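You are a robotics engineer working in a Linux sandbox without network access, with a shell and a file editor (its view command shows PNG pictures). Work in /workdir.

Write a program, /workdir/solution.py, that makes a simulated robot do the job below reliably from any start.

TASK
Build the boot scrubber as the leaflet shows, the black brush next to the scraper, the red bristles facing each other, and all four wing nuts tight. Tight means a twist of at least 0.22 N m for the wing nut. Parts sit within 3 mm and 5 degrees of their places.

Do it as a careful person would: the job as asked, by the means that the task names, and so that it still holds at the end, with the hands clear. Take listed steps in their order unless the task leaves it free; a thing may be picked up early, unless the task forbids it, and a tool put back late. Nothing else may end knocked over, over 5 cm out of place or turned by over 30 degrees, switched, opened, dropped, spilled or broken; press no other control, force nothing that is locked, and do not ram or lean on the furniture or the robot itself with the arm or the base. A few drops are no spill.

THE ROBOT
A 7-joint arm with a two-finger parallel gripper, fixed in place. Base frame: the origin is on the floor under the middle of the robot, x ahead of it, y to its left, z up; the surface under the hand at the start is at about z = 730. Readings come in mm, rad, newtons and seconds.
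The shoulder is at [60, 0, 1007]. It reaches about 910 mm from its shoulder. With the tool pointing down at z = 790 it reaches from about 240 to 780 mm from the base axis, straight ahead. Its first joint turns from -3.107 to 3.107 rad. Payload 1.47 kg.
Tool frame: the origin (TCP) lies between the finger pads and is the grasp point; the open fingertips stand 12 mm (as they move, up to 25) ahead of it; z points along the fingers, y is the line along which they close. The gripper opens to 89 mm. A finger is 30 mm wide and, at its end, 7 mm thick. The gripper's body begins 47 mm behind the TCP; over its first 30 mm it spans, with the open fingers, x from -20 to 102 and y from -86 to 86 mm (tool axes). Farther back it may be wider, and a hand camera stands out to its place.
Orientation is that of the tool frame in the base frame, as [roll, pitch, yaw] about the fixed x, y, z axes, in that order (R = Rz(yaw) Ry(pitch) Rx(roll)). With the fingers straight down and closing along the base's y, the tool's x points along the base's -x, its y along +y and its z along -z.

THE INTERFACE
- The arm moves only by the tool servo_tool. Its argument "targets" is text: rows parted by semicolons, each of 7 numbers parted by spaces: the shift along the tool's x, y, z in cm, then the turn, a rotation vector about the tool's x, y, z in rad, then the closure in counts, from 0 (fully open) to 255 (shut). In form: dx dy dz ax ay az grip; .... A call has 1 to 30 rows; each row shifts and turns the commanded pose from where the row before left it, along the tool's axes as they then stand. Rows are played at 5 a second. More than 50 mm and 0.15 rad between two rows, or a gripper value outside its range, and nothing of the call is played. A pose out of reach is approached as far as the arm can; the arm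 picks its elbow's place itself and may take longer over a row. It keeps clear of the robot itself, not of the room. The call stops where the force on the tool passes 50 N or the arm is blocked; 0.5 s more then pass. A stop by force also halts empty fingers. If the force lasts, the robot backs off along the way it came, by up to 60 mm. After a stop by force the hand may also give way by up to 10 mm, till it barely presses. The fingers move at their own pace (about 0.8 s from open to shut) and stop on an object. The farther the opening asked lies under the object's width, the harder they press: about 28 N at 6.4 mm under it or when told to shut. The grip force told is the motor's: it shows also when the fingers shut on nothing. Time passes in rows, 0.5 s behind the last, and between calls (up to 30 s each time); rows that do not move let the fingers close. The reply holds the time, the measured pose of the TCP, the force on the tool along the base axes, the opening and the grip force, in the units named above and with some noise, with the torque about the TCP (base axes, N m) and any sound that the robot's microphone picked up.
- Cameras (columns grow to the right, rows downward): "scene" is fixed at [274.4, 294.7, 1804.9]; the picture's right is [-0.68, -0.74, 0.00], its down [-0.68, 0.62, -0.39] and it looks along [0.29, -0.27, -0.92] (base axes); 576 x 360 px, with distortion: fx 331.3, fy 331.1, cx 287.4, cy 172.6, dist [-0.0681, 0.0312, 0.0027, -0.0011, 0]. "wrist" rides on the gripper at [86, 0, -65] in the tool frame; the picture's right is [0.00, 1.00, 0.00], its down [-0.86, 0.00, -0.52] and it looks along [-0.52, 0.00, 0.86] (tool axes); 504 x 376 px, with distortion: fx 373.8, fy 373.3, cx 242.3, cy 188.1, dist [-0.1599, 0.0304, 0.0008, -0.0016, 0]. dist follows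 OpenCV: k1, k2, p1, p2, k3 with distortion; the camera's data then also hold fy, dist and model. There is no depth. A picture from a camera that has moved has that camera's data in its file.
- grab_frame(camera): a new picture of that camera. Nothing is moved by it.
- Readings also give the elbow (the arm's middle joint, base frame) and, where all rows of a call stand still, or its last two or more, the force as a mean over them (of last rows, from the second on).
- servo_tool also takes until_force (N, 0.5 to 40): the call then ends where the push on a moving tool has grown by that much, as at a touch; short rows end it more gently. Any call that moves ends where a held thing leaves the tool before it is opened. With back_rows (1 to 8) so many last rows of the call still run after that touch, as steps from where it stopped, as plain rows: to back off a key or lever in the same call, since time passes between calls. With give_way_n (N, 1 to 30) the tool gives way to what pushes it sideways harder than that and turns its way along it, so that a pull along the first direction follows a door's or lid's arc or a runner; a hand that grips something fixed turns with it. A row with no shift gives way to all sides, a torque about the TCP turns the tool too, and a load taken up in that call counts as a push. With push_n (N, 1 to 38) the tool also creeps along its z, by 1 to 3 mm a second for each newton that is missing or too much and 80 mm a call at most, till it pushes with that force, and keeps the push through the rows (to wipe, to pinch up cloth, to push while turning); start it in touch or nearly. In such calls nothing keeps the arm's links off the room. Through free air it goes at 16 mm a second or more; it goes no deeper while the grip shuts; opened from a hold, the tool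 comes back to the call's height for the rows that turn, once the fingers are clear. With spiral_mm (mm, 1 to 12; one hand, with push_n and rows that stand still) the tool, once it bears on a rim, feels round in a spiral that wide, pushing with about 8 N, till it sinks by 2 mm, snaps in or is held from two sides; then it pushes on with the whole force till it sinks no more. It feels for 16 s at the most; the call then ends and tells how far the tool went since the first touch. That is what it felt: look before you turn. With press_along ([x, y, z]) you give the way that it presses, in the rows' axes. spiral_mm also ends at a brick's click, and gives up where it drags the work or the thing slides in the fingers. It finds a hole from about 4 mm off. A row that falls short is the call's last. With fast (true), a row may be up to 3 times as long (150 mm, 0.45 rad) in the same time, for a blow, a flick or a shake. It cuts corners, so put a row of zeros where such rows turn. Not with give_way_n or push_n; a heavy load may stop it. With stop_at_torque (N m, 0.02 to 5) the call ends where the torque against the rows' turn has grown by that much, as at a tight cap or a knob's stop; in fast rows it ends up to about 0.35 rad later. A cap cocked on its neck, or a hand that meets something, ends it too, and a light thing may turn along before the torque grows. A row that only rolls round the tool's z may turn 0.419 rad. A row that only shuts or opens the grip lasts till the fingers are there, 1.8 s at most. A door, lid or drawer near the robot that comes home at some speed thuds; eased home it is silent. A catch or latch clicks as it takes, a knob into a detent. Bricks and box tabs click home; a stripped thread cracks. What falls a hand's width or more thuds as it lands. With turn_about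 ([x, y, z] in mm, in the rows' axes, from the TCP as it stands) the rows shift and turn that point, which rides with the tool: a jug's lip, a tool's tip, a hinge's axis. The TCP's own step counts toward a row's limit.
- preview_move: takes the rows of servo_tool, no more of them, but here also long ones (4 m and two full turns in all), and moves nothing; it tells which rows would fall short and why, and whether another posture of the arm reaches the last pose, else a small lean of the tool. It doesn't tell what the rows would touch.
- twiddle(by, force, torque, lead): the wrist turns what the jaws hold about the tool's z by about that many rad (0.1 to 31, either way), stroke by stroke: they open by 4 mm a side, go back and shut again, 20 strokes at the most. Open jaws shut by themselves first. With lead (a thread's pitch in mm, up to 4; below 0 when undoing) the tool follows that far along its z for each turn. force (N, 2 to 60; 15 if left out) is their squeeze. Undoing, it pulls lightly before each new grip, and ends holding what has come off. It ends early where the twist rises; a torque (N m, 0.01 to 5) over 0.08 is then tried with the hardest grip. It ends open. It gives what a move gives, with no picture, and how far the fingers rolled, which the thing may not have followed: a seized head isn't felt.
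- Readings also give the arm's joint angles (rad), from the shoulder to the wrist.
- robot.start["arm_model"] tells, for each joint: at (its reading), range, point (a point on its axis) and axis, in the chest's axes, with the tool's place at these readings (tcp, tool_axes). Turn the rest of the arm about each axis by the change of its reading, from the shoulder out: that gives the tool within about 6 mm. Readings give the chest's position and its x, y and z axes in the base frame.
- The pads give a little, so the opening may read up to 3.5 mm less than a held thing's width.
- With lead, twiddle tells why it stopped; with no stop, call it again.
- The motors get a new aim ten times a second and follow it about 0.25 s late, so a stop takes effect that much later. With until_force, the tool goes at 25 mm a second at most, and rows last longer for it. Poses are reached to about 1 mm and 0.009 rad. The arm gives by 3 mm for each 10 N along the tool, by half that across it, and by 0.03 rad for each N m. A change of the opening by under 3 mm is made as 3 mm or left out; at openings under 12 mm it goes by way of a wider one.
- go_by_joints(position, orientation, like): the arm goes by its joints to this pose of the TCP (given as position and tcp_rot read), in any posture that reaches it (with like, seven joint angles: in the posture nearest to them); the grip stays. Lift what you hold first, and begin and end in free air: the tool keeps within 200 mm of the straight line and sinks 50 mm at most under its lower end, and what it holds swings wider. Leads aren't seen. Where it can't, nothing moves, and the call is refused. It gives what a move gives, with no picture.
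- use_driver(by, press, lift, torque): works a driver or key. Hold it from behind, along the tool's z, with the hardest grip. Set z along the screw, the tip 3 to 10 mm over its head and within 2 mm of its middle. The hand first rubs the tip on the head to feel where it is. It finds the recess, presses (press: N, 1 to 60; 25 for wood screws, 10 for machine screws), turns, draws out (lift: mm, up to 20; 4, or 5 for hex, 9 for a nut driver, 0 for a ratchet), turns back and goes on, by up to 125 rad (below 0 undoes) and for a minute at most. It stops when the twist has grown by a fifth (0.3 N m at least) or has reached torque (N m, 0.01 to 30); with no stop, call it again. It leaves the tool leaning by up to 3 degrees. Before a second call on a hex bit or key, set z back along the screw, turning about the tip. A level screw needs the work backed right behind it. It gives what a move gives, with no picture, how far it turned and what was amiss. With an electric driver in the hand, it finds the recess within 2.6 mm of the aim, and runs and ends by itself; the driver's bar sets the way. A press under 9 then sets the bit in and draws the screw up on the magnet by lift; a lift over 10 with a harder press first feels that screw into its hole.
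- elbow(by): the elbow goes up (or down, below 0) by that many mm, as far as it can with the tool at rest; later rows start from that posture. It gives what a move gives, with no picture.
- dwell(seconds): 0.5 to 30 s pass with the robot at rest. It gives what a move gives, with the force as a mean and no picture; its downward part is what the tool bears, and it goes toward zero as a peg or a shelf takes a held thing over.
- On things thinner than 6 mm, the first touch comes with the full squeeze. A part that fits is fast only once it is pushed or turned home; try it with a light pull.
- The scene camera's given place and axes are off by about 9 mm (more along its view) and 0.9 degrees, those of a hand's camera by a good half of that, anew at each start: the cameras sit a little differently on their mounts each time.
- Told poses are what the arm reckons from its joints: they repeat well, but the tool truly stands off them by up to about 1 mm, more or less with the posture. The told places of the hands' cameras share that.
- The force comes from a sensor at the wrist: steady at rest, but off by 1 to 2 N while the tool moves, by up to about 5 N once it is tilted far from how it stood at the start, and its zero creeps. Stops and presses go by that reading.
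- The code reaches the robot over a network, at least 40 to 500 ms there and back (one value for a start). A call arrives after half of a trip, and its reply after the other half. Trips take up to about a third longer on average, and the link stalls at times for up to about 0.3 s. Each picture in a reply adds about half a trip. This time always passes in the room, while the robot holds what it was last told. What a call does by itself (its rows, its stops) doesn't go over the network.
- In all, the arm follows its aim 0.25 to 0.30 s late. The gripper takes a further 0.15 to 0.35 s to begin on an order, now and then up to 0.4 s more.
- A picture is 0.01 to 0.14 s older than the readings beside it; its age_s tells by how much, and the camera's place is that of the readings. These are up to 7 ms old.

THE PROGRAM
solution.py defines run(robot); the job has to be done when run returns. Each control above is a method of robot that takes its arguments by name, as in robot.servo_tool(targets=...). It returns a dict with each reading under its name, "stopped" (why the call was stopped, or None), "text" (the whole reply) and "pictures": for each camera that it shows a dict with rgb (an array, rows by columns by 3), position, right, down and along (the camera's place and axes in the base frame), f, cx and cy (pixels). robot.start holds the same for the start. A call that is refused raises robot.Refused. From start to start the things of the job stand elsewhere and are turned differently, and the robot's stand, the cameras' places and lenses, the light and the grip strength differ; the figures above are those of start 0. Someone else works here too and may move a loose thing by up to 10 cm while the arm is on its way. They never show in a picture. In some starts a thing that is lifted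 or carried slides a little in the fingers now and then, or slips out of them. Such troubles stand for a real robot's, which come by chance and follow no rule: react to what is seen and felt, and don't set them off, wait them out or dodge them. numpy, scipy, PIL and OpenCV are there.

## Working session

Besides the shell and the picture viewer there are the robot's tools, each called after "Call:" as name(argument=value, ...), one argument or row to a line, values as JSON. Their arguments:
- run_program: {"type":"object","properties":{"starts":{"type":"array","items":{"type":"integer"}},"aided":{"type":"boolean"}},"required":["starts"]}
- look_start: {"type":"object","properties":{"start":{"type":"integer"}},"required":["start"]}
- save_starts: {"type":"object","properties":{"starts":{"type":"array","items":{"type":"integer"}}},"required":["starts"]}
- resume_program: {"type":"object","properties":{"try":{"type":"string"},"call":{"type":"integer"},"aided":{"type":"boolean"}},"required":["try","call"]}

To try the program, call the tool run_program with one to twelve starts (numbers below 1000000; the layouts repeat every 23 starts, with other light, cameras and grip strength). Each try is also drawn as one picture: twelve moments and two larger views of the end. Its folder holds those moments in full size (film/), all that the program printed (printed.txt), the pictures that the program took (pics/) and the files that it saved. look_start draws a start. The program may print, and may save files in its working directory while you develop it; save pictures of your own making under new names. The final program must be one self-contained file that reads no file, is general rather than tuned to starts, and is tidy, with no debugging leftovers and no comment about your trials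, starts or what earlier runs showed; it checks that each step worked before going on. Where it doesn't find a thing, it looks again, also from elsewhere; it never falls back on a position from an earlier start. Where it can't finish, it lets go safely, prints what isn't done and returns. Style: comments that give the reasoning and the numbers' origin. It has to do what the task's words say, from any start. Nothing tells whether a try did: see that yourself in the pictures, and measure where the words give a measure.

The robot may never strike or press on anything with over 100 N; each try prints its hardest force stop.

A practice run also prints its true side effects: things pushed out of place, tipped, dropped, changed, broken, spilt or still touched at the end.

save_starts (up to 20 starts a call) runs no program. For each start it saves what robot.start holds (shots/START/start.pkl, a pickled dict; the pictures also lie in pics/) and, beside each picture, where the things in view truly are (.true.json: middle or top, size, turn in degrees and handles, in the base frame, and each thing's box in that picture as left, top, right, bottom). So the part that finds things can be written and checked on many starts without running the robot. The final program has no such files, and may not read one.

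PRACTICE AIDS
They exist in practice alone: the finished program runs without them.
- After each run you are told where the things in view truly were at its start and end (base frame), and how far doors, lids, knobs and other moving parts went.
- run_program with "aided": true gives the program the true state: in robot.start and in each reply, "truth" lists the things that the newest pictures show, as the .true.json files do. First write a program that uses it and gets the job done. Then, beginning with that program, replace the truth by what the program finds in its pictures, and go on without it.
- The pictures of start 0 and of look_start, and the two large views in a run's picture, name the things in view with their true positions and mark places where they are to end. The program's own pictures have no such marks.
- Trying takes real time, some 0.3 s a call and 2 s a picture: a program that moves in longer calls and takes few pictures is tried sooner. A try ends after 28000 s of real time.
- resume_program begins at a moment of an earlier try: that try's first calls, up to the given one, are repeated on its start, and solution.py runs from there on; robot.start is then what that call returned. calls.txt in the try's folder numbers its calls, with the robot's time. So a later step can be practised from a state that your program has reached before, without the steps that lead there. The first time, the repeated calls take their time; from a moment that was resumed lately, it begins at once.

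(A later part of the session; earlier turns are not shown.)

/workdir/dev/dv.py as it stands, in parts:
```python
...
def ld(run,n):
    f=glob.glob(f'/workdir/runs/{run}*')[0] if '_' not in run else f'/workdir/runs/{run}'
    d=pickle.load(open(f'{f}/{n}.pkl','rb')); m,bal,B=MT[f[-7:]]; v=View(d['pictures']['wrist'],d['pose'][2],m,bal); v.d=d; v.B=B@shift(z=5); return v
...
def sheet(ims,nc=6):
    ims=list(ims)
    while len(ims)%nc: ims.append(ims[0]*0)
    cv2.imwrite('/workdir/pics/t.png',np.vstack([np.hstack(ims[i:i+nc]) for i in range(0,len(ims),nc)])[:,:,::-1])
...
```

View /workdir/pics/t.png

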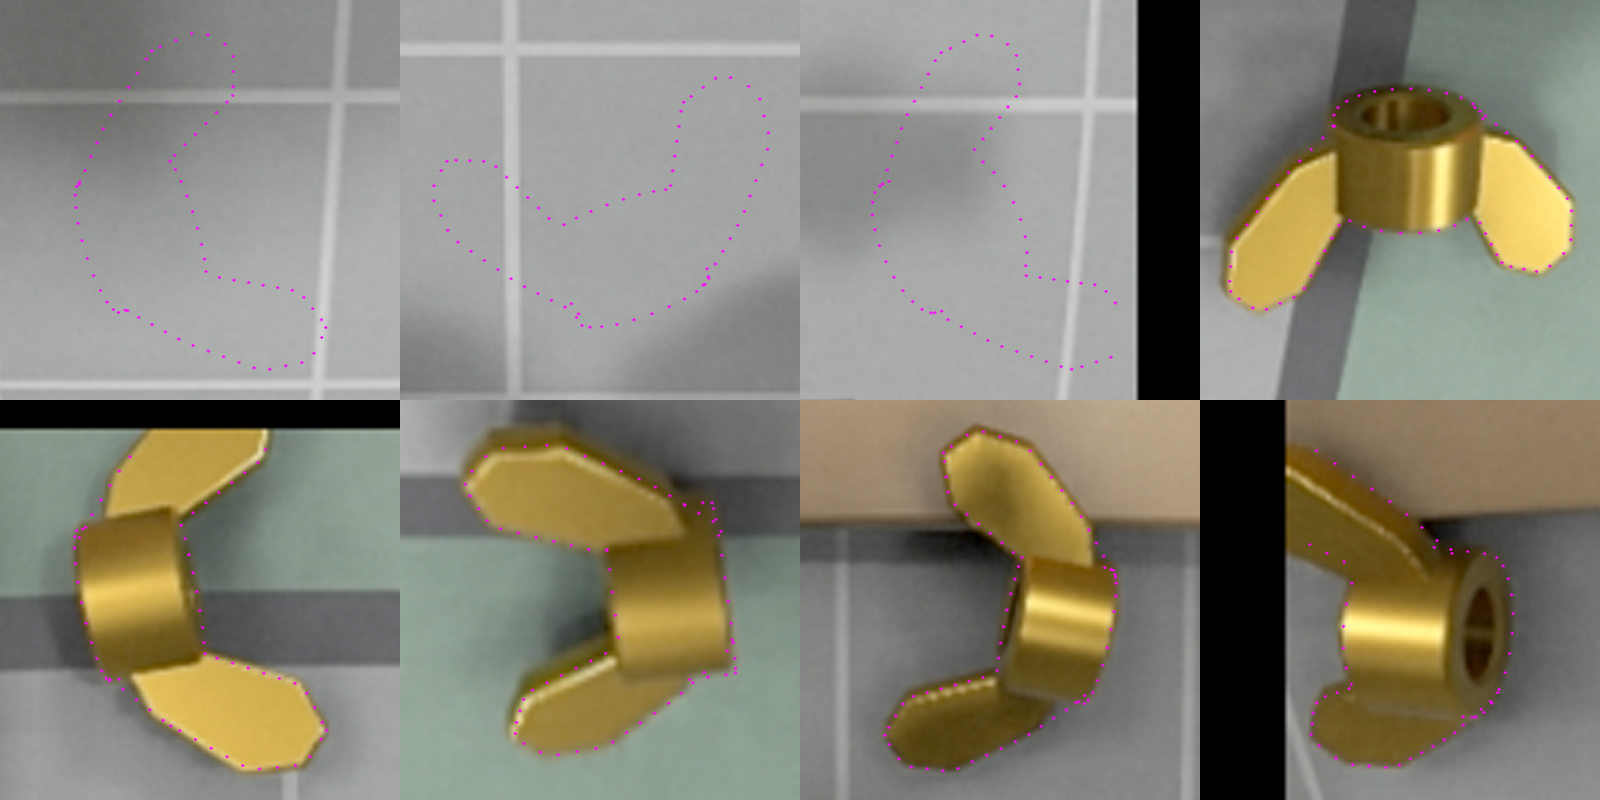

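```bash
cd /workdir && ls && ls dev runs && cat dev/p1_geom.py dev/p2_view.py
```

```text
dev
pics
runs
shots
solution.py
start0
dev:
cam0.py
dv.py
fitfing.py
fitnut.py
kin.py
lib0.py
mont.py
mounts.pkl
p1_geom.py
p2_view.py
sfm.py

runs:
002_start1
004_start0
005_start0
006_start20
007_start20
008_start1
008_start15
008_start3
008_start5
008_start7
008_start8
import itertools

import cv2
import numpy as np
from scipy.optimize import least_squares
from scipy.spatial import ConvexHull
from scipy.spatial.transform import Rotation

# ----------------------------------------------------------------------------------------
# Poses (4 x 4, millimetres) and convex solids
# ----------------------------------------------------------------------------------------
X, Y, Z = np.eye(3)


def unit(v):
    return v / np.maximum(np.linalg.norm(v, axis=-1, keepdims=True), 1e-12)


def pose(position=(0, 0, 0), rotation=np.eye(3)):
    T = np.eye(4)
    T[:3, :3], T[:3, 3] = rotation, position
    return T


def shift(x=0.0, y=0.0, z=0.0):
    return pose((x, y, z))


def rotation_of(vector):
    return cv2.Rodrigues(np.array(vector, float))[0]


def vector_of(rotation):
    return Rotation.from_matrix(rotation).as_rotvec()


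def turn(axis, degrees):
    return pose(rotation=rotation_of(axis * np.radians(degrees)))


def inverse(T):
    return pose(-T[:3, :3].T @ T[:3, 3], T[:3, :3].T)


def carry(T, points):
    return np.asarray(points, float) @ T[:3, :3].T + T[:3, 3]


def nudged(T, step):
    """T moved by step = (shift, rotation vector), both in its own axes."""
    return T @ pose(step[:3], rotation_of(step[3:]))


def step_between(A, B):
    D = inverse(A) @ B
    return np.r_[D[:3, 3], vector_of(D[:3, :3])]


def swing(a, b):
    """The shortest rotation vector that turns direction a into direction b."""
    axis = np.cross(a, b)
    return unit(axis) * np.arctan2(np.linalg.norm(axis), a @ b)


def degrees_between(a, b):
    return np.degrees(np.arccos(np.clip(unit(a) @ unit(b), -1, 1)))


def heading(T):
    return np.degrees(np.arctan2(T[1, 0], T[0, 0]))


class Solid:
    """A convex body, with points strung along its edges for outlines and clearances."""

    def __init__(self, corners, spacing=2.0):
        hull = ConvexHull(np.array(corners, float))
        self.corners, self.middle = hull.points, hull.points.mean(0)
        self.planes = np.unique(hull.equations.round(6), axis=0)
        samples = []
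        for face, (triangle, neighbours) in enumerate(zip(hull.simplices, hull.neighbors)):
            for k, other in enumerate(neighbours):
                if other > face and hull.equations[face, :3] @ hull.equations[other, :3] < 0.9999:
                    a, b = np.delete(triangle, k)
                    count = max(1, int(np.linalg.norm(hull.points[a] - hull.points[b]) / spacing))
                    samples += [(a, b, face, other, (i + 0.5) / count) for i in range(count)]
        samples = np.array(samples)
        a, b, left, right = samples[:, :4].astype(int).T
        self.ends = a, b, samples[:, 4:]
        self.points = hull.points[a] + samples[:, 4:] * (hull.points[b] - hull.points[a])
        self.tangents = unit(hull.points[b] - hull.points[a])
        self.faces = hull.equations[left], hull.equations[right]

    def on_outline(self, eye):
        left, right = (face[:, :3] @ eye + face[:, 3] > 0 for face in self.faces)
        return left != right

    def entry(self, eye, points):
        """Where the rays from the eye enter the body (1 = at the point; inf = they miss)."""
        slope = (points - eye) @ self.planes[:, :3].T
        t = -(self.planes[:, :3] @ eye + self.planes[:, 3]) / np.where(abs(slope) < 1e-9, 1e-9, slope)
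        near, far = np.where(slope < 0, t, 0).max(1), np.where(slope >= 0, t, np.inf).min(1)
        return np.where(near < far, near, np.inf)

    def gap(self, points):
        """A lower bound of each point's distance from the body; negative inside."""
        return (points @ self.planes[:, :3].T + self.planes[:, 3]).max(1)


def box(xs, ys, zs, spacing=2.0):
    return Solid(list(itertools.product(xs, ys, zs)), spacing)


def ring(radius, z, x=0.0, y=0.0, sides=24):
    angles = np.arange(sides) * 2 * np.pi / sides
    return [(x + radius * np.cos(a), y + radius * np.sin(a), z) for a in angles]


def cylinder(radius, zs, x=0.0, y=0.0, sides=24, spacing=2.0):
    return Solid([p for z in zs for p in ring(radius, z, x, y, sides)], spacing)


def plate(outline_xz, thickness, spacing=2.0):
    return Solid([(x, s * thickness / 2, z) for x, z in outline_xz for s in (-1, 1)], spacing)


# ----------------------------------------------------------------------------------------
# Pictures of the hand camera, and fitting outlines to them
# ----------------------------------------------------------------------------------------
# The camera's stated place on the gripper; its true place is measured in every run.
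STATED_MOUNT = pose((86, 0, -65), unit(np.array([[0, 1, 0], [-0.8568, 0, -0.5157], [-0.5157, 0, 0.8568]])).T)


def ramp(value, zero, one):
    return np.clip((value - zero) / (one - zero), 0, 1)


class View:
    def __init__(self, picture, opening, mount, balance):
        u, _, vt = np.linalg.svd(np.array([picture["right"], picture["down"], picture["along"]]).T)
        self.tool = pose(picture["position"], u @ vt) @ inverse(STATED_MOUNT)
        self.opening, self.mount = opening, mount
        self.raw = picture["rgb"].astype(np.float32)
        self.size = np.array(self.raw.shape[1::-1])
        self.focal = np.array([picture["f"], picture.get("fy", picture["f"])])
        self.centre = np.array([picture["cx"], picture["cy"]])
        self.lens = np.array(picture.get("dist", np.zeros(5)), float)
        self.set_balance(balance)

    def set_balance(self, balance):
        """Scores from 0 to 1 for each material, once the board has its usual colour."""
        self.rgb = self.raw * np.float32(balance)
        r, g, b = cv2.split(cv2.GaussianBlur(self.rgb, (0, 0), 0.7) + 3)
        light = (r + g + b) / 3
        self.score = {
            "green": ramp(g / r, 0.88, 1.04),
            "dark": ramp(light, 85, 45),
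            "black": ramp(light, 85, 55) * ramp(abs(g / r - 0.98), 0.17, 0.09),
            "brass": ramp(b / g, 0.60, 0.44) * ramp(g / r, 0.56, 0.64),
            "red": ramp(g / r, 0.52, 0.42) * ramp(b / g, 0.62, 0.74),
            "brown": ramp(g / r, 0.79, 0.73) * ramp(b / g, 0.58, 0.68) * ramp(r, 130, 100) * ramp(g / r, 0.48, 0.56),
            "wood": ramp(g / r, 0.98, 0.90) * ramp(g / r, 0.62, 0.72) * ramp(light, 35, 60),
            "steel": ramp(b / r, 0.72, 0.90) * ramp(g / r, 1.12, 1.05),
            "light": light / 150,
            "shade": -light / 150,
        }

    @property
    def camera(self):
        return self.tool @ self.mount

    @property
    def eye(self):
        return self.camera[:3, 3]

    def project(self, points):
        q = carry(inverse(self.camera), points)
        n = q[..., :2] / np.maximum(q[..., 2:], 1.0)
        x, y = n[..., 0], n[..., 1]
        r2 = np.minimum(x * x + y * y, 2.0)
        k1, k2, p1, p2, k3 = self.lens
        bent = n * (1 + r2 * (k1 + r2 * (k2 + r2 * k3)))[..., None]
        bent += np.stack([2 * p1 * x * y + p2 * (r2 + 2 * x * x), p1 * (r2 + 2 * y * y) + 2 * p2 * x * y], -1)
        return bent * self.focal + self.centre

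    def rays(self, pixels):
        n = (np.array(pixels, float).reshape(-1, 1, 2) - self.centre) / self.focal
        n = cv2.undistortPointsIter(n, np.eye(3), self.lens, None, None, (cv2.TERM_CRITERIA_COUNT, 20, 0))
        return np.c_[n[:, 0], np.ones(len(n))] @ self.camera[:3, :3].T

    def at_height(self, pixels, z):
        rays = self.rays(pixels)
        return self.eye + rays * (z - self.eye[2]) / rays[:, 2:]

    def within(self, pixels, margin=2):
        return ((pixels >= margin) & (pixels <= self.size - 1 - margin)).all(-1)

    @staticmethod
    def sample(image, pixels):
        pixels = np.float32(pixels)
        return cv2.remap(image, pixels[..., 0], pixels[..., 1], cv2.INTER_LINEAR, borderMode=cv2.BORDER_REPLICATE)


def hidden(view, points, bodies, before=0.999):
    """Which points have one of the (solid, pose) bodies in their line of sight."""
    result = np.zeros(len(points), bool)
    for solid, T in bodies:
        back = inverse(T)
        result |= solid.entry(carry(back, view.eye), carry(back, points)) < before
    return result


def outline(view, solids, T, blockers=()):
    """The visible outline of a union of solids: (solid, sample) numbers, points, image normals."""
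    eye, own = carry(inverse(T), view.eye), [(s, T) for s in solids]
    found = []
    for k, solid in enumerate(solids):
        index = np.flatnonzero(solid.on_outline(eye))
        points, tangents = solid.points[index], solid.tangents[index]
        out = unit(np.cross(tangents, points - eye))
        out *= np.sign((out * (points - solid.middle)).sum(1))[:, None]
        pixels = view.project(carry(T, points))
        along = unit(view.project(carry(T, points + 0.1 * tangents)) - pixels)
        normals = along[:, ::-1] * (1, -1)
        pixel_size = np.linalg.norm(points - eye, axis=1, keepdims=True) / view.focal[0]
        outside, inside = (carry(T, points + s * pixel_size * out) for s in (2.5, -2.5))
        normals *= np.sign((normals * (view.project(outside) - pixels)).sum(1))[:, None]
        keep = view.within(pixels, 4) & ~hidden(view, outside, own[:k] + own[k + 1:], np.inf)
        keep &= ~hidden(view, outside, blockers, 1.15) & ~hidden(view, inside, blockers)
        found.append((np.c_[index * 0 + k, index][keep], points[keep], normals[keep]))
    return [np.concatenate(column) for column in zip(*found)]


def find_edges(view, material, pixels, normals, reach):
    """Along each normal, the pixel where the material ends, and by how much its score drops."""
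    steps = np.arange(-reach - 2, reach + 2.25, 0.5)
    profile = view.sample(view.score[material], pixels[:, None] + steps[:, None] * normals[:, None])
    drop = (profile[:, :-8] + profile[:, 2:-6] - profile[:, 6:-2] - profile[:, 8:]) / 2
    steps = steps[4:-4]
    best = (drop * (1 - 0.5 * (steps / reach) ** 2)).argmax(1)
    offset = steps[best]
    # The scores saturate, so the edge is refined to where the two sides' colours mix by half.
    near = np.arange(-2.5, 2.75, 0.5)
    for _ in range(2):
        colours = view.sample(view.rgb, pixels[:, None] + (offset[:, None] + near)[..., None] * normals[:, None])
        inner, outer = colours[:, :2].mean(1, keepdims=True), colours[:, -2:].mean(1, keepdims=True)
        share = ((colours - outer) * (inner - outer)).sum(2) / (((inner - outer) ** 2).sum(2) + 1e-3)
        offset = offset + np.clip((np.clip(share, 0, 1).mean(1) - 0.5) * 5.5, -1, 1)
    edges = pixels + offset[:, None] * normals
    return edges, drop[np.arange(len(best)), best] * view.within(edges, 3)
```

```bash
cd /workdir && cat dev/lib0.py dev/dv.py dev/fitfing.py dev/fitnut.py
```

```text
import numpy as np, cv2, pickle
from scipy.spatial.transform import Rotation as Rot
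np.set_printoptions(precision=2,suppress=True,linewidth=160)
DOWN=np.diag([1.,-1.,-1.])
def rod(ax,a):
    K=np.array([[0,-ax[2],ax[1]],[ax[2],0,-ax[0]],[-ax[1],ax[0],0]])
    return np.eye(3)+np.sin(a)*K+(1-np.cos(a))*K@K
def Rz(a): return rod([0,0,1],np.radians(a))
def Ry(a): return rod([0,1,0],np.radians(a))
def Rx(a): return rod([1,0,0],np.radians(a))
def rv(R): return Rot.from_matrix(R).as_rotvec()
def ori(yaw,tilt=0): return Rz(yaw)@Ry(-tilt)@DOWN   # tilt>0: camera side up
CAM=np.array([86,0,-65.]); LOOK=np.array([-.5157,0,.8568])
class Kin:
    def __init__(s,start):
        m=start['arm_model']; c=np.array(start['chest position']); C=np.array(start['chest axes']).T
        s.q0=np.array(m['at']); s.rng=np.array(m['range'])
        s.pt=np.array(m['point'])@C.T+c; s.ax=np.array(m['axis'])@C.T; s.ax/=np.linalg.norm(s.ax,axis=1)[:,None]
        s.tcp=C@np.array(m['tcp'])+c; s.T=C@np.array(m['tool_axes']).T
    def fk(s,q):
        R=np.eye(3);t=np.zeros(3);P=[];A=[]
        for i in range(7):
            P.append(R@s.pt[i]+t);A.append(R@s.ax[i])
            Ri=rod(s.ax[i],q[i]-s.q0[i]); t=t+R@(s.pt[i]-Ri@s.pt[i]); R=R@Ri
        return R@s.tcp+t,R@s.T,np.array(P),np.array(A)
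    def ik(s,p,R,q,n=30):
        q=np.array(q,float)
        for it in range(n):
            pp,RR,P,A=s.fk(q)
            e=np.r_[(p-pp)/300,rv(R@RR.T)]
            if np.linalg.norm(e)<1e-4 and it>2: break
            J=np.vstack([np.cross(A,pp-P).T/300,A.T])
            J=np.vstack([J,[0,0,.03,0,0,0,0]]); e=np.r_[e,-.03*q[2]]
            dq=np.linalg.solve(J.T@J+1e-4*np.eye(7),J.T@e)
            q+=dq*min(1,.4/np.abs(dq).max())
        return q,np.linalg.norm(e[:6])*300
class Arm:
    def __init__(s,robot,start=None):
        s.r=robot; s.grip=0; s.take(robot.start); s.n=0
        s.kin=Kin(robot.start if 'arm_model' in robot.start else pickle.load(open('/workdir/shots/0/start.pkl','rb')))
    def take(s,rep):
        s.rep=rep
        if 'position' in rep:
            s.p=np.array(rep['position'],float); s.R=Rot.from_euler('xyz',rep['tcp_rot']).as_matrix(); s.q=np.array(rep['joint angles'])
            s.f=np.array(rep['wrist_force']); s.w=rep['grip_width']
        return rep
    def path(s,p,R,step,astep):
        p=np.array(p,float); z0,z1=s.R[:,2],R[:,2]; c=np.cross(z0,z1); n=np.linalg.norm(c)
        sw=c/n*np.arctan2(n,z0@z1) if n>1e-9 else np.zeros(3)
        Q=(Rot.from_rotvec(sw).as_matrix()@s.R).T@R; tw=np.arctan2(Q[1,0],Q[0,0])
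        q=s.q
        for t in (.33,.66,1): q,_=s.kin.ik(s.p+(p-s.p)*t,Rot.from_rotvec(sw*t).as_matrix()@s.R,q)
        tw=(q[6]+tw+np.pi)%(2*np.pi)-np.pi-q[6]
        n=int(max(1,np.ceil(np.linalg.norm(p-s.p)/step),np.ceil(np.hypot(np.linalg.norm(sw),tw)/astep)))
        return [(s.p+(p-s.p)*t,Rot.from_rotvec(sw*t).as_matrix()@s.R@rod([0,0,1],tw*t)) for t in np.arange(n+1)/n]
    def rows(s,path):
        return [[*(a[1].T@(b[0]-a[0])/10),*rv(a[1].T@b[1]),s.grip] for a,b in zip(path,path[1:])]
    def txt(s,rows): return '; '.join(' '.join('%.4f'%v for v in r[:6])+' %d'%r[6] for r in rows)
    def play(s,rows,**k):
        for i in range(0,len(rows),30):
            rep=s.take(s.r.servo_tool(targets=s.txt(rows[i:i+30]),**k))
            if rep['stopped']: print('STOP',rep['stopped']); break
        return rep
    def go(s,p,R=None,step=45,astep=.14,**k):
        R=s.R if R is None else R
        rep=s.play(s.rows(s.path(p,R,step,astep)),**k)
        if not rep['stopped'] and np.linalg.norm(s.p-p)>3: print('SHORT',p,s.p,s.q)
        return rep
    def look(s,target,dist,yaw,tilt=0,name=None):
        R=ori(yaw,tilt); p=np.array(target)-R@(CAM+dist*LOOK)
        s.go(p,R)
        if name: return s.snap(name)
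    def setgrip(s,g):
        s.grip=g; return s.play([[0,0,0,0,0,0,g]])
    def snap(s,name,cam='wrist'):
        rep=s.r.grab_frame(camera=cam); rep['pose']=(s.p,s.R,s.w,s.q)
        pickle.dump(rep,open(name+'.pkl','wb'))
        return rep
    def say(s,*a): print(*a,'p',s.p,'f',s.f,'t',s.rep['wrist_torque'],'w',s.w,s.rep['gripper_force'],s.rep['stopped'],[l for l in s.rep['text'].split('\n') if l.split(':')[0] not in ('clock','position','tcp_rot','wrist_force','wrist_torque','grip_width','gripper_force','joint angles','elbow','chest position','chest axes',"joints allow a turn about the tool's z of")])
def tip(w): return 25.3-55+np.sqrt(55**2-(w/2-8.5)**2)
def G(w): return int(np.clip(round((89-w)/.349),0,255))
def tr(rep,name,near=None):
    L=[t for t in rep['truth'] if name in t['name']] if isinstance(rep['truth'],list) else []
    if near is not None: L=sorted(L,key=lambda t:np.linalg.norm(np.array(t['centre'])-near))[:1]
    return [{k:v for k,v in t.items() if k not in('box','name','size')} for t in L]
exec(open('/workdir/dev/p1_geom.py').read()); exec(open('/workdir/dev/p2_view.py').read())
import pickle,glob,re
np.set_printoptions(precision=2,suppress=True,linewidth=200)
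MT=pickle.load(open('/workdir/dev/mounts.pkl','rb'))
def ld(run,n):
    f=glob.glob(f'/workdir/runs/{run}*')[0] if '_' not in run else f'/workdir/runs/{run}'
    d=pickle.load(open(f'{f}/{n}.pkl','rb')); m,bal,B=MT[f[-7:]]; v=View(d['pictures']['wrist'],d['pose'][2],m,bal); v.d=d; v.B=B@shift(z=5); return v
def fingers(w):
    t=23.63-55+np.sqrt(55**2-(w/2-8.92)**2); h=w/2
    return [b for s in(-1,1) for b in (box((-13.8,13.8),(s*h,s*(h+2)),(t-.6,t-42)),box((-15,15),(s*(h+2),s*(h+8)),(t,t-46)),box((-13,13),(s*(h+8),s*(h+14)),(t-15,t-70)))]
def dimfit(items,shape,D,free,reaches=(8,5,3,2,2),prior=np.ones(6)*1e-2,spacing=1.5):
    """items: [pose, views]; shape(D)-> list of (material,[corner arrays])"""
    for reach in reaches:
        C=[]
        for i,(T,V) in enumerate(items):
            for v in V:
                bl=[(f,v.tool) for f in fingers(v.opening)]
                for gi,(mat,cs) in enumerate(shape(D)):
                    sol=[Solid(c,spacing) for c in cs]; ids,P,N=outline(v,sol,T,bl)
                    if len(P)==0: continue
                    E,st=find_edges(v,mat,v.project(carry(T,P)),N,reach); k=st>(.12 if mat in('light','shade') else .35)
                    if k.sum()<3: continue
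                    ids=ids[k]; n0=np.cumsum([0]+[len(q.corners) for q in sol])
                    C.append((i,v,gi,np.array([n0[a]+sol[a].ends[0][b] for a,b in ids]),np.array([n0[a]+sol[a].ends[1][b] for a,b in ids]),np.array([sol[a].ends[2][b] for a,b in ids]),N[k],E[k]))
        nf=len(free) if reach<=5 else 0; z0=np.r_[[D[k] for k in free[:nf]],np.zeros(6*len(items))]
        def res(z):
            S=[np.vstack(cs) for m,cs in shape(dict(D,**dict(zip(free,z[:nf]))))]; Ts=[nudged(it[0],z[nf+6*i:nf+6*i+6]*[1,1,1,.03,.03,.03]) for i,it in enumerate(items)]
            return np.concatenate([((v.project(carry(Ts[i],S[g][a]+f*(S[g][b]-S[g][a])))-E)*N).sum(1) for i,v,g,a,b,f,N,E in C]+[(z[:nf]-z0[:nf])*.3,z[nf:]*np.tile(prior,len(items))])
        r=least_squares(res,z0,loss='cauchy',f_scale=reach/5,max_nfev=15); z=r.x; D.update(zip(free,z[:nf]))
        for i,it in enumerate(items): it[0]=nudged(it[0],z[nf+6*i:nf+6*i+6]*[1,1,1,.03,.03,.03])
    print({k:round(float(v),2) for k,v in D.items()},'med',np.median(abs(r.fun)))
    for T,V in items: print('  ',T[:3,3],'x',T[:3,0],'z',T[:3,2])
def crop(v,T,groups,size=300,r=None,gam=.7):
    pts=np.vstack([v.project(carry(T,s.corners)) for g in groups for s in g]); lo,hi=pts.min(0).clip(0,v.size),pts.max(0).clip(0,v.size); c=(lo+hi)/2; r=r or (hi-lo).max()/2+8; sc=size/2/r
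    M=np.array([[sc,0,-sc*(c[0]-r)],[0,sc,-sc*(c[1]-r)]]); im=cv2.warpAffine(v.rgb,M,(size,size),flags=cv2.INTER_CUBIC); im=(255*(im.clip(0,255)/255.)**gam).astype(np.uint8)
    for g in groups:
        _,P,_=outline(v,g,T)
        if len(P):
            for u in v.project(carry(T,P))*sc+M[:,2]: cv2.circle(im,tuple(map(int,u*16)),14,(255,0,255),-1,cv2.LINE_AA,4)
    return im
def sheet(ims,nc=6):
    ims=list(ims)
    while len(ims)%nc: ims.append(ims[0]*0)
    cv2.imwrite('/workdir/pics/t.png',np.vstack([np.hstack(ims[i:i+nc]) for i in range(0,len(ims),nc)])[:,:,::-1])
def show(items,shape,D,size=300):
    G=[[Solid(c,1.5) for c in cs] for m,cs in shape(D)]
    return [crop(v,T,G,size) for T,V in items for v in V]
def B3(xs,ys,zs): return np.array(list(itertools.product(xs,ys,zs)),float)
def CY(r,zs,x=0,y=0): return np.array([p for z in zs for p in ring(r,z,x,y)])
exec(open('p1_geom.py').read()); exec(open('p2_view.py').read())
import pickle,glob
np.set_printoptions(precision=2,suppress=True,linewidth=200)
def ld(f):
    d=pickle.load(open(f,'rb')); v=View(d['pictures']['wrist'],d['pose'][2],STATED_MOUNT,np.ones(3)); v.d=d; return v
def tipf(w,D): return D['t0']-D['L']+np.sqrt(D['L']**2-(w/2-D['h0'])**2)
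def fing(w,D):
    t=tipf(w,D); h=w/2+D['dw']; out=[]
    for s in (-1,1):
        out+=[list(itertools.product((-D['px'],D['px']),(s*h,s*(h+2)),(t-D['pz'],t-40))),list(itertools.product((-D['fx'],D['fx']),(s*(h+2),s*(h+D['ft'])),(t,t-44))),list(itertools.product((-D['bx'],D['bx']),(s*(h+D['ft']),s*(h+D['bt'])),(t-D['bz'],t-44)))]
    return [np.array(o) for o in out]
def platepts(D):
    a,b,r=D['a'],D['b'],D['r']; an=np.radians(np.arange(0,91,22.5))
    return [np.array([(sx*(a-r+r*np.cos(t)),sy*(b-r+r*np.sin(t)),z) for sx in(-1,1) for sy in(-1,1) for t in an for z in (0,D['th'])])]
D=dict(t0=24,L=55,h0=8.9,dw=0,px=13.9,pz=1,fx=15,ft=7,bx=13,bt=13,bz=15,a=115.4,b=118.4,r=12.5,th=5)
free=['h0','dw','px','pz','t0','ft','a','b','r']
S=[];BAL={}
for d in sorted(glob.glob('../runs/008_*'))+['../runs/005_start0']:
    if '008' in d:
        V=[ld(f'{d}/{n}.pkl') for n in ('o0','c0','c1','c2','c3','o1','o2','o5','o6')]; y0=[t for t in V[5].d['truth'] if 'scraper' in t['name']][0]['centre'][1]+300
    else: V=[ld(f'{d}/{n}.pkl') for n in 'v01 v02 v03 v04 v05 v06 v07 v08 v09 v10 v11 g100 g200 g230'.split()]; y0=-9
    v=V[0]; m=(v.score['wood']>.9)&(v.score['brass']<.1); bal=np.array([150,122,89])/np.median(v.raw[m],0); print(bal)
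    for v in V: v.set_balance(bal)
    BAL[d[-7:]]=bal
    S.append(dict(V=V,x=np.r_[np.zeros(6),673,y0,741,0],y0=y0,name=d[-7:]))
def mnt(x): return nudged(STATED_MOUNT,x[:6]*[1,1,1,.01,.01,.01])
def base(x): return pose(x[6:9])@turn(Z,x[9])
def collect(s,reach):
    C=[]
    for v in s['V']:
        v.mount=mnt(s['x']); F=[Solid(p,1.5) for p in fing(v.opening,D)]
        for kind,sol,T,mat,bl in (('f',F,v.tool,'dark',()),('p',[Solid(p,4) for p in platepts(D)],base(s['x']),'green',[(f,v.tool) for f in F])):
            ids,P,N=outline(v,sol,T,bl)
            if kind=='f': k=(P[:,2]>tipf(v.opening,D)-33)&(ids[:,0]%3!=2); ids,P,N=ids[k],P[k],N[k]
            if len(P)==0: continue
            E,st=find_edges(v,mat,v.project(carry(T,P)),N,reach); k=st>.4
            if k.sum()<5: continue
            ids=ids[k]; n0=np.cumsum([0]+[len(q.corners) for q in sol])
            a=np.array([n0[i]+sol[i].ends[0][j] for i,j in ids]); b=np.array([n0[i]+sol[i].ends[1][j] for i,j in ids]); f=np.array([sol[i].ends[2][j] for i,j in ids])
            C.append((v,kind,a,b,f,N[k],E[k]))
    return C
def res(C,x,D,split=False):
    out=[]
    for v,kind,a,b,f,N,E in C:
        v.mount=mnt(x); Q=np.vstack(fing(v.opening,D) if kind=='f' else platepts(D)); P=Q[a]+f*(Q[b]-Q[a])
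        out.append(((v.project(carry(v.tool if kind=='f' else base(x),P))-E)*N).sum(1)*(1 if kind=='f' else .5))
    return out if split else np.concatenate(out)
for reach in (20,10,5):
    for s in S:
        C=collect(s,reach); s['x']=least_squares(lambda x:res(C,x,D),s['x'],loss='cauchy',f_scale=reach/5).x
from scipy.sparse import lil_matrix
for reach in (5,3,2,2,2):
    Cs=[collect(s,reach) for s in S]; nf=len(free)
    def allres(z):
        DD=dict(D,**dict(zip(free,z[:nf]))); return np.concatenate([res(C,z[nf+10*i:nf+10*i+10],DD) for i,C in enumerate(Cs)])
    n=[len(res(C,s['x'],D)) for C,s in zip(Cs,S)]; sp=lil_matrix((sum(n),nf+10*len(S))); sp[:,:nf]=1
    for i in range(len(S)): sp[sum(n[:i]):sum(n[:i+1]),nf+10*i:nf+10*i+10]=1
    z=np.r_[[D[k] for k in free],np.concatenate([s['x'] for s in S])]
    from scipy.optimize._numdiff import approx_derivative,group_columns
    g=group_columns(sp)
    for it in range(4):
        r=allres(z); J=approx_derivative(allres,z,'2-point',abs_step=1e-4,sparsity=(sp,g)).toarray(); w=1/(1+(r/.4)**2)
        z=z-np.linalg.solve(J.T@(J*w[:,None])+1e-2*np.eye(len(z)),J.T@(w*r))
    D.update(zip(free,z[:nf]))
    for i,s in enumerate(S): s['x']=z[nf+10*i:nf+10*i+10]
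    print({k:round(float(v),2) for k,v in D.items()})
for s,C in zip(S,Cs):
    print(s['name'],s['x']-np.r_[np.zeros(7),s['y0'],0,0],'med',np.array([np.median(abs(r)) for r in res(C,s['x'],D,1)]))
    for c in C:
        if c[1]=='p' and len(c[2])>90:
            r=least_squares(lambda d:res([c],s['x']+np.r_[np.zeros(6),d],D),np.zeros(4),loss='cauchy',f_scale=.3); print('   ',r.x,end='')
    print()
pickle.dump({s['name']:(mnt(s['x']),BAL[s['name']],base(s['x'])) for s in S},open('mounts.pkl','wb'))

for s in S:
    o=np.array([v.tool[:3,3]-v.d['pose'][0] for v in s['V']]); print(s['name'],o.mean(0),o.std(0),s['x'][6:9]-o.mean(0)-[0,s['y0'],0])
from dv import *
W=[(7,1),(13,4.5),(18,10.5),(19.5,15.5),(18,19.5),(14.5,21),(10.5,19),(6,11)]
D=dict(r=8,h=10,t=3); 
for i,(x,z) in enumerate(W): D[f'x{i}']=x; D[f'z{i}']=z
def shape(D): return [('brass',[CY(D['r'],(0,D['h']))]+[np.array([(s*D[f'x{i}'],y*D['t']/2,D[f'z{i}']) for i in range(len(W)) for y in(-1,1)]) for s in(-1,1)])]
def lying(x,y,yaw,roll): return shift(x,y,738)@turn(Z,yaw)@turn(X,90)@turn(Z,roll)@shift(z=-10.5)
def best(x,y,yaw,V):
    G=[Solid(c,1.5) for c in shape(D)[0][1]]; b=None
    for yw in np.arange(0,360,10):
      for roll in(-18,0,18):
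       for dx in (-2,0,2):
        for dy in (-2,0,2):
          if min((yw-yaw)%180,(yaw-yw)%180)>10: continue
          T=lying(x+dx,y+dy,yw,roll); sc=0
          for v in V:
            _,P,N=outline(v,G,T); u=v.project(carry(T,P)); sc+=(v.sample(v.score['brass'],(u-3*N)[None])-v.sample(v.score['brass'],(u+3*N)[None])).mean()
          if b is None or sc>b[0]: b=(sc,T)
    return [b[1],V]
L=lambda *a:[ld('005',f'v{i}') for i in a]
items=[best(450,-324,27,L(20,21,23)),best(468,-381,-81,L(20,21,22)),best(484,-240,168,L(23,20))]
dimfit(items,shape,D,list(D),reaches=(10,8,6,5,4,3,2,2))
sheet(show(items,shape,D,400),4)
```

View /workdir/start0/pics/000_scene.png

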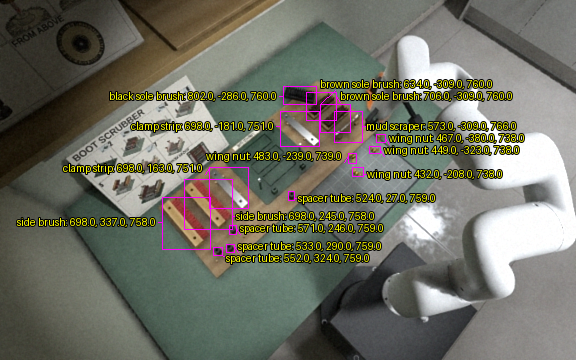

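```bash
cd /workdir && cat dev/mont.py; ls runs/005_start0 runs/005_start0/pics | head -100; cat > dev/sh.py <<'E'
from dv import *
import sys
run=sys.argv[1]; nc=int(sys.argv[2])
sheet([(255*(ld(run,n).rgb.clip(0,255)/255)**.75).astype(np.uint8) for n in sys.argv[3:]],nc)
E
cd dev && python3 sh.py 005 3 v00 v02 v06 v08 v18 v19 v24 v26 v27
```

```text
import sys,pickle,cv2,numpy as np,glob
def load(f):
    if f.endswith('.pkl'):
        d=pickle.load(open(f,'rb')); return list(d['pictures'].values())[0]['rgb'][:,:,::-1].copy()
    return cv2.imread(f)
fs=sys.argv[3:]; nc=int(sys.argv[1]); sc=float(sys.argv[2])
ims=[]
for f in fs:
    im=load(f); im=cv2.resize(im,(int(504*sc),int(376*sc)),interpolation=cv2.INTER_CUBIC if sc>1 else cv2.INTER_AREA)
    cv2.putText(im,f.split('/')[-1][:-4],(3,16),0,.55,(0,255,255),1); ims.append(im)
while len(ims)%nc: ims.append(ims[0]*0)
cv2.imwrite('/workdir/pics/t.png',np.vstack([np.hstack(ims[i:i+nc]) for i in range(0,len(ims),nc)]))
runs/005_start0:
calls.txt
film
film.png
g000.pkl
g050.pkl
g100.pkl
g150.pkl
g200.pkl
g230.pkl
g255.pkl
mount.npy
pics
printed.txt
solution.py
v00.pkl
v01.pkl
v02.pkl
v03.pkl
v04.pkl
v05.pkl
v06.pkl
v07.pkl
v08.pkl
v09.pkl
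v10.pkl
v11.pkl
v12.pkl
v13.pkl
v14.pkl
v15.pkl
v16.pkl
v17.pkl
v18.pkl
v19.pkl
v20.pkl
v21.pkl
v22.pkl
v23.pkl
v24.pkl
v25.pkl
v26.pkl
v27.pkl

runs/005_start0/pics:
000_scene.json
000_scene.png
000_wrist.json
000_wrist.png
007_wrist.json
007_wrist.png
012_wrist.json
012_wrist.png
017_wrist.json
017_wrist.png
022_wrist.json
022_wrist.png
028_wrist.json
028_wrist.png
033_wrist.json
033_wrist.png
038_wrist.json
038_wrist.png
043_wrist.json
043_wrist.png
048_wrist.json
048_wrist.png
053_wrist.json
053_wrist.png
058_wrist.json
058_wrist.png
064_wrist.json
064_wrist.png
069_wrist.json
069_wrist.png
074_wrist.json
074_wrist.png
080_wrist.json
080_wrist.png
085_wrist.json
085_wrist.png
090_wrist.json
090_wrist.png
094_wrist.json
094_wrist.png
099_wrist.json
099_wrist.png
104_wrist.json
104_wrist.png
109_wrist.json
109_wrist.png
114_wrist.json
114_wrist.png
119_wrist.json
119_wrist.png
124_wrist.json
124_wrist.png
128_wrist.json
128_wrist.png
133_wrist.json
```

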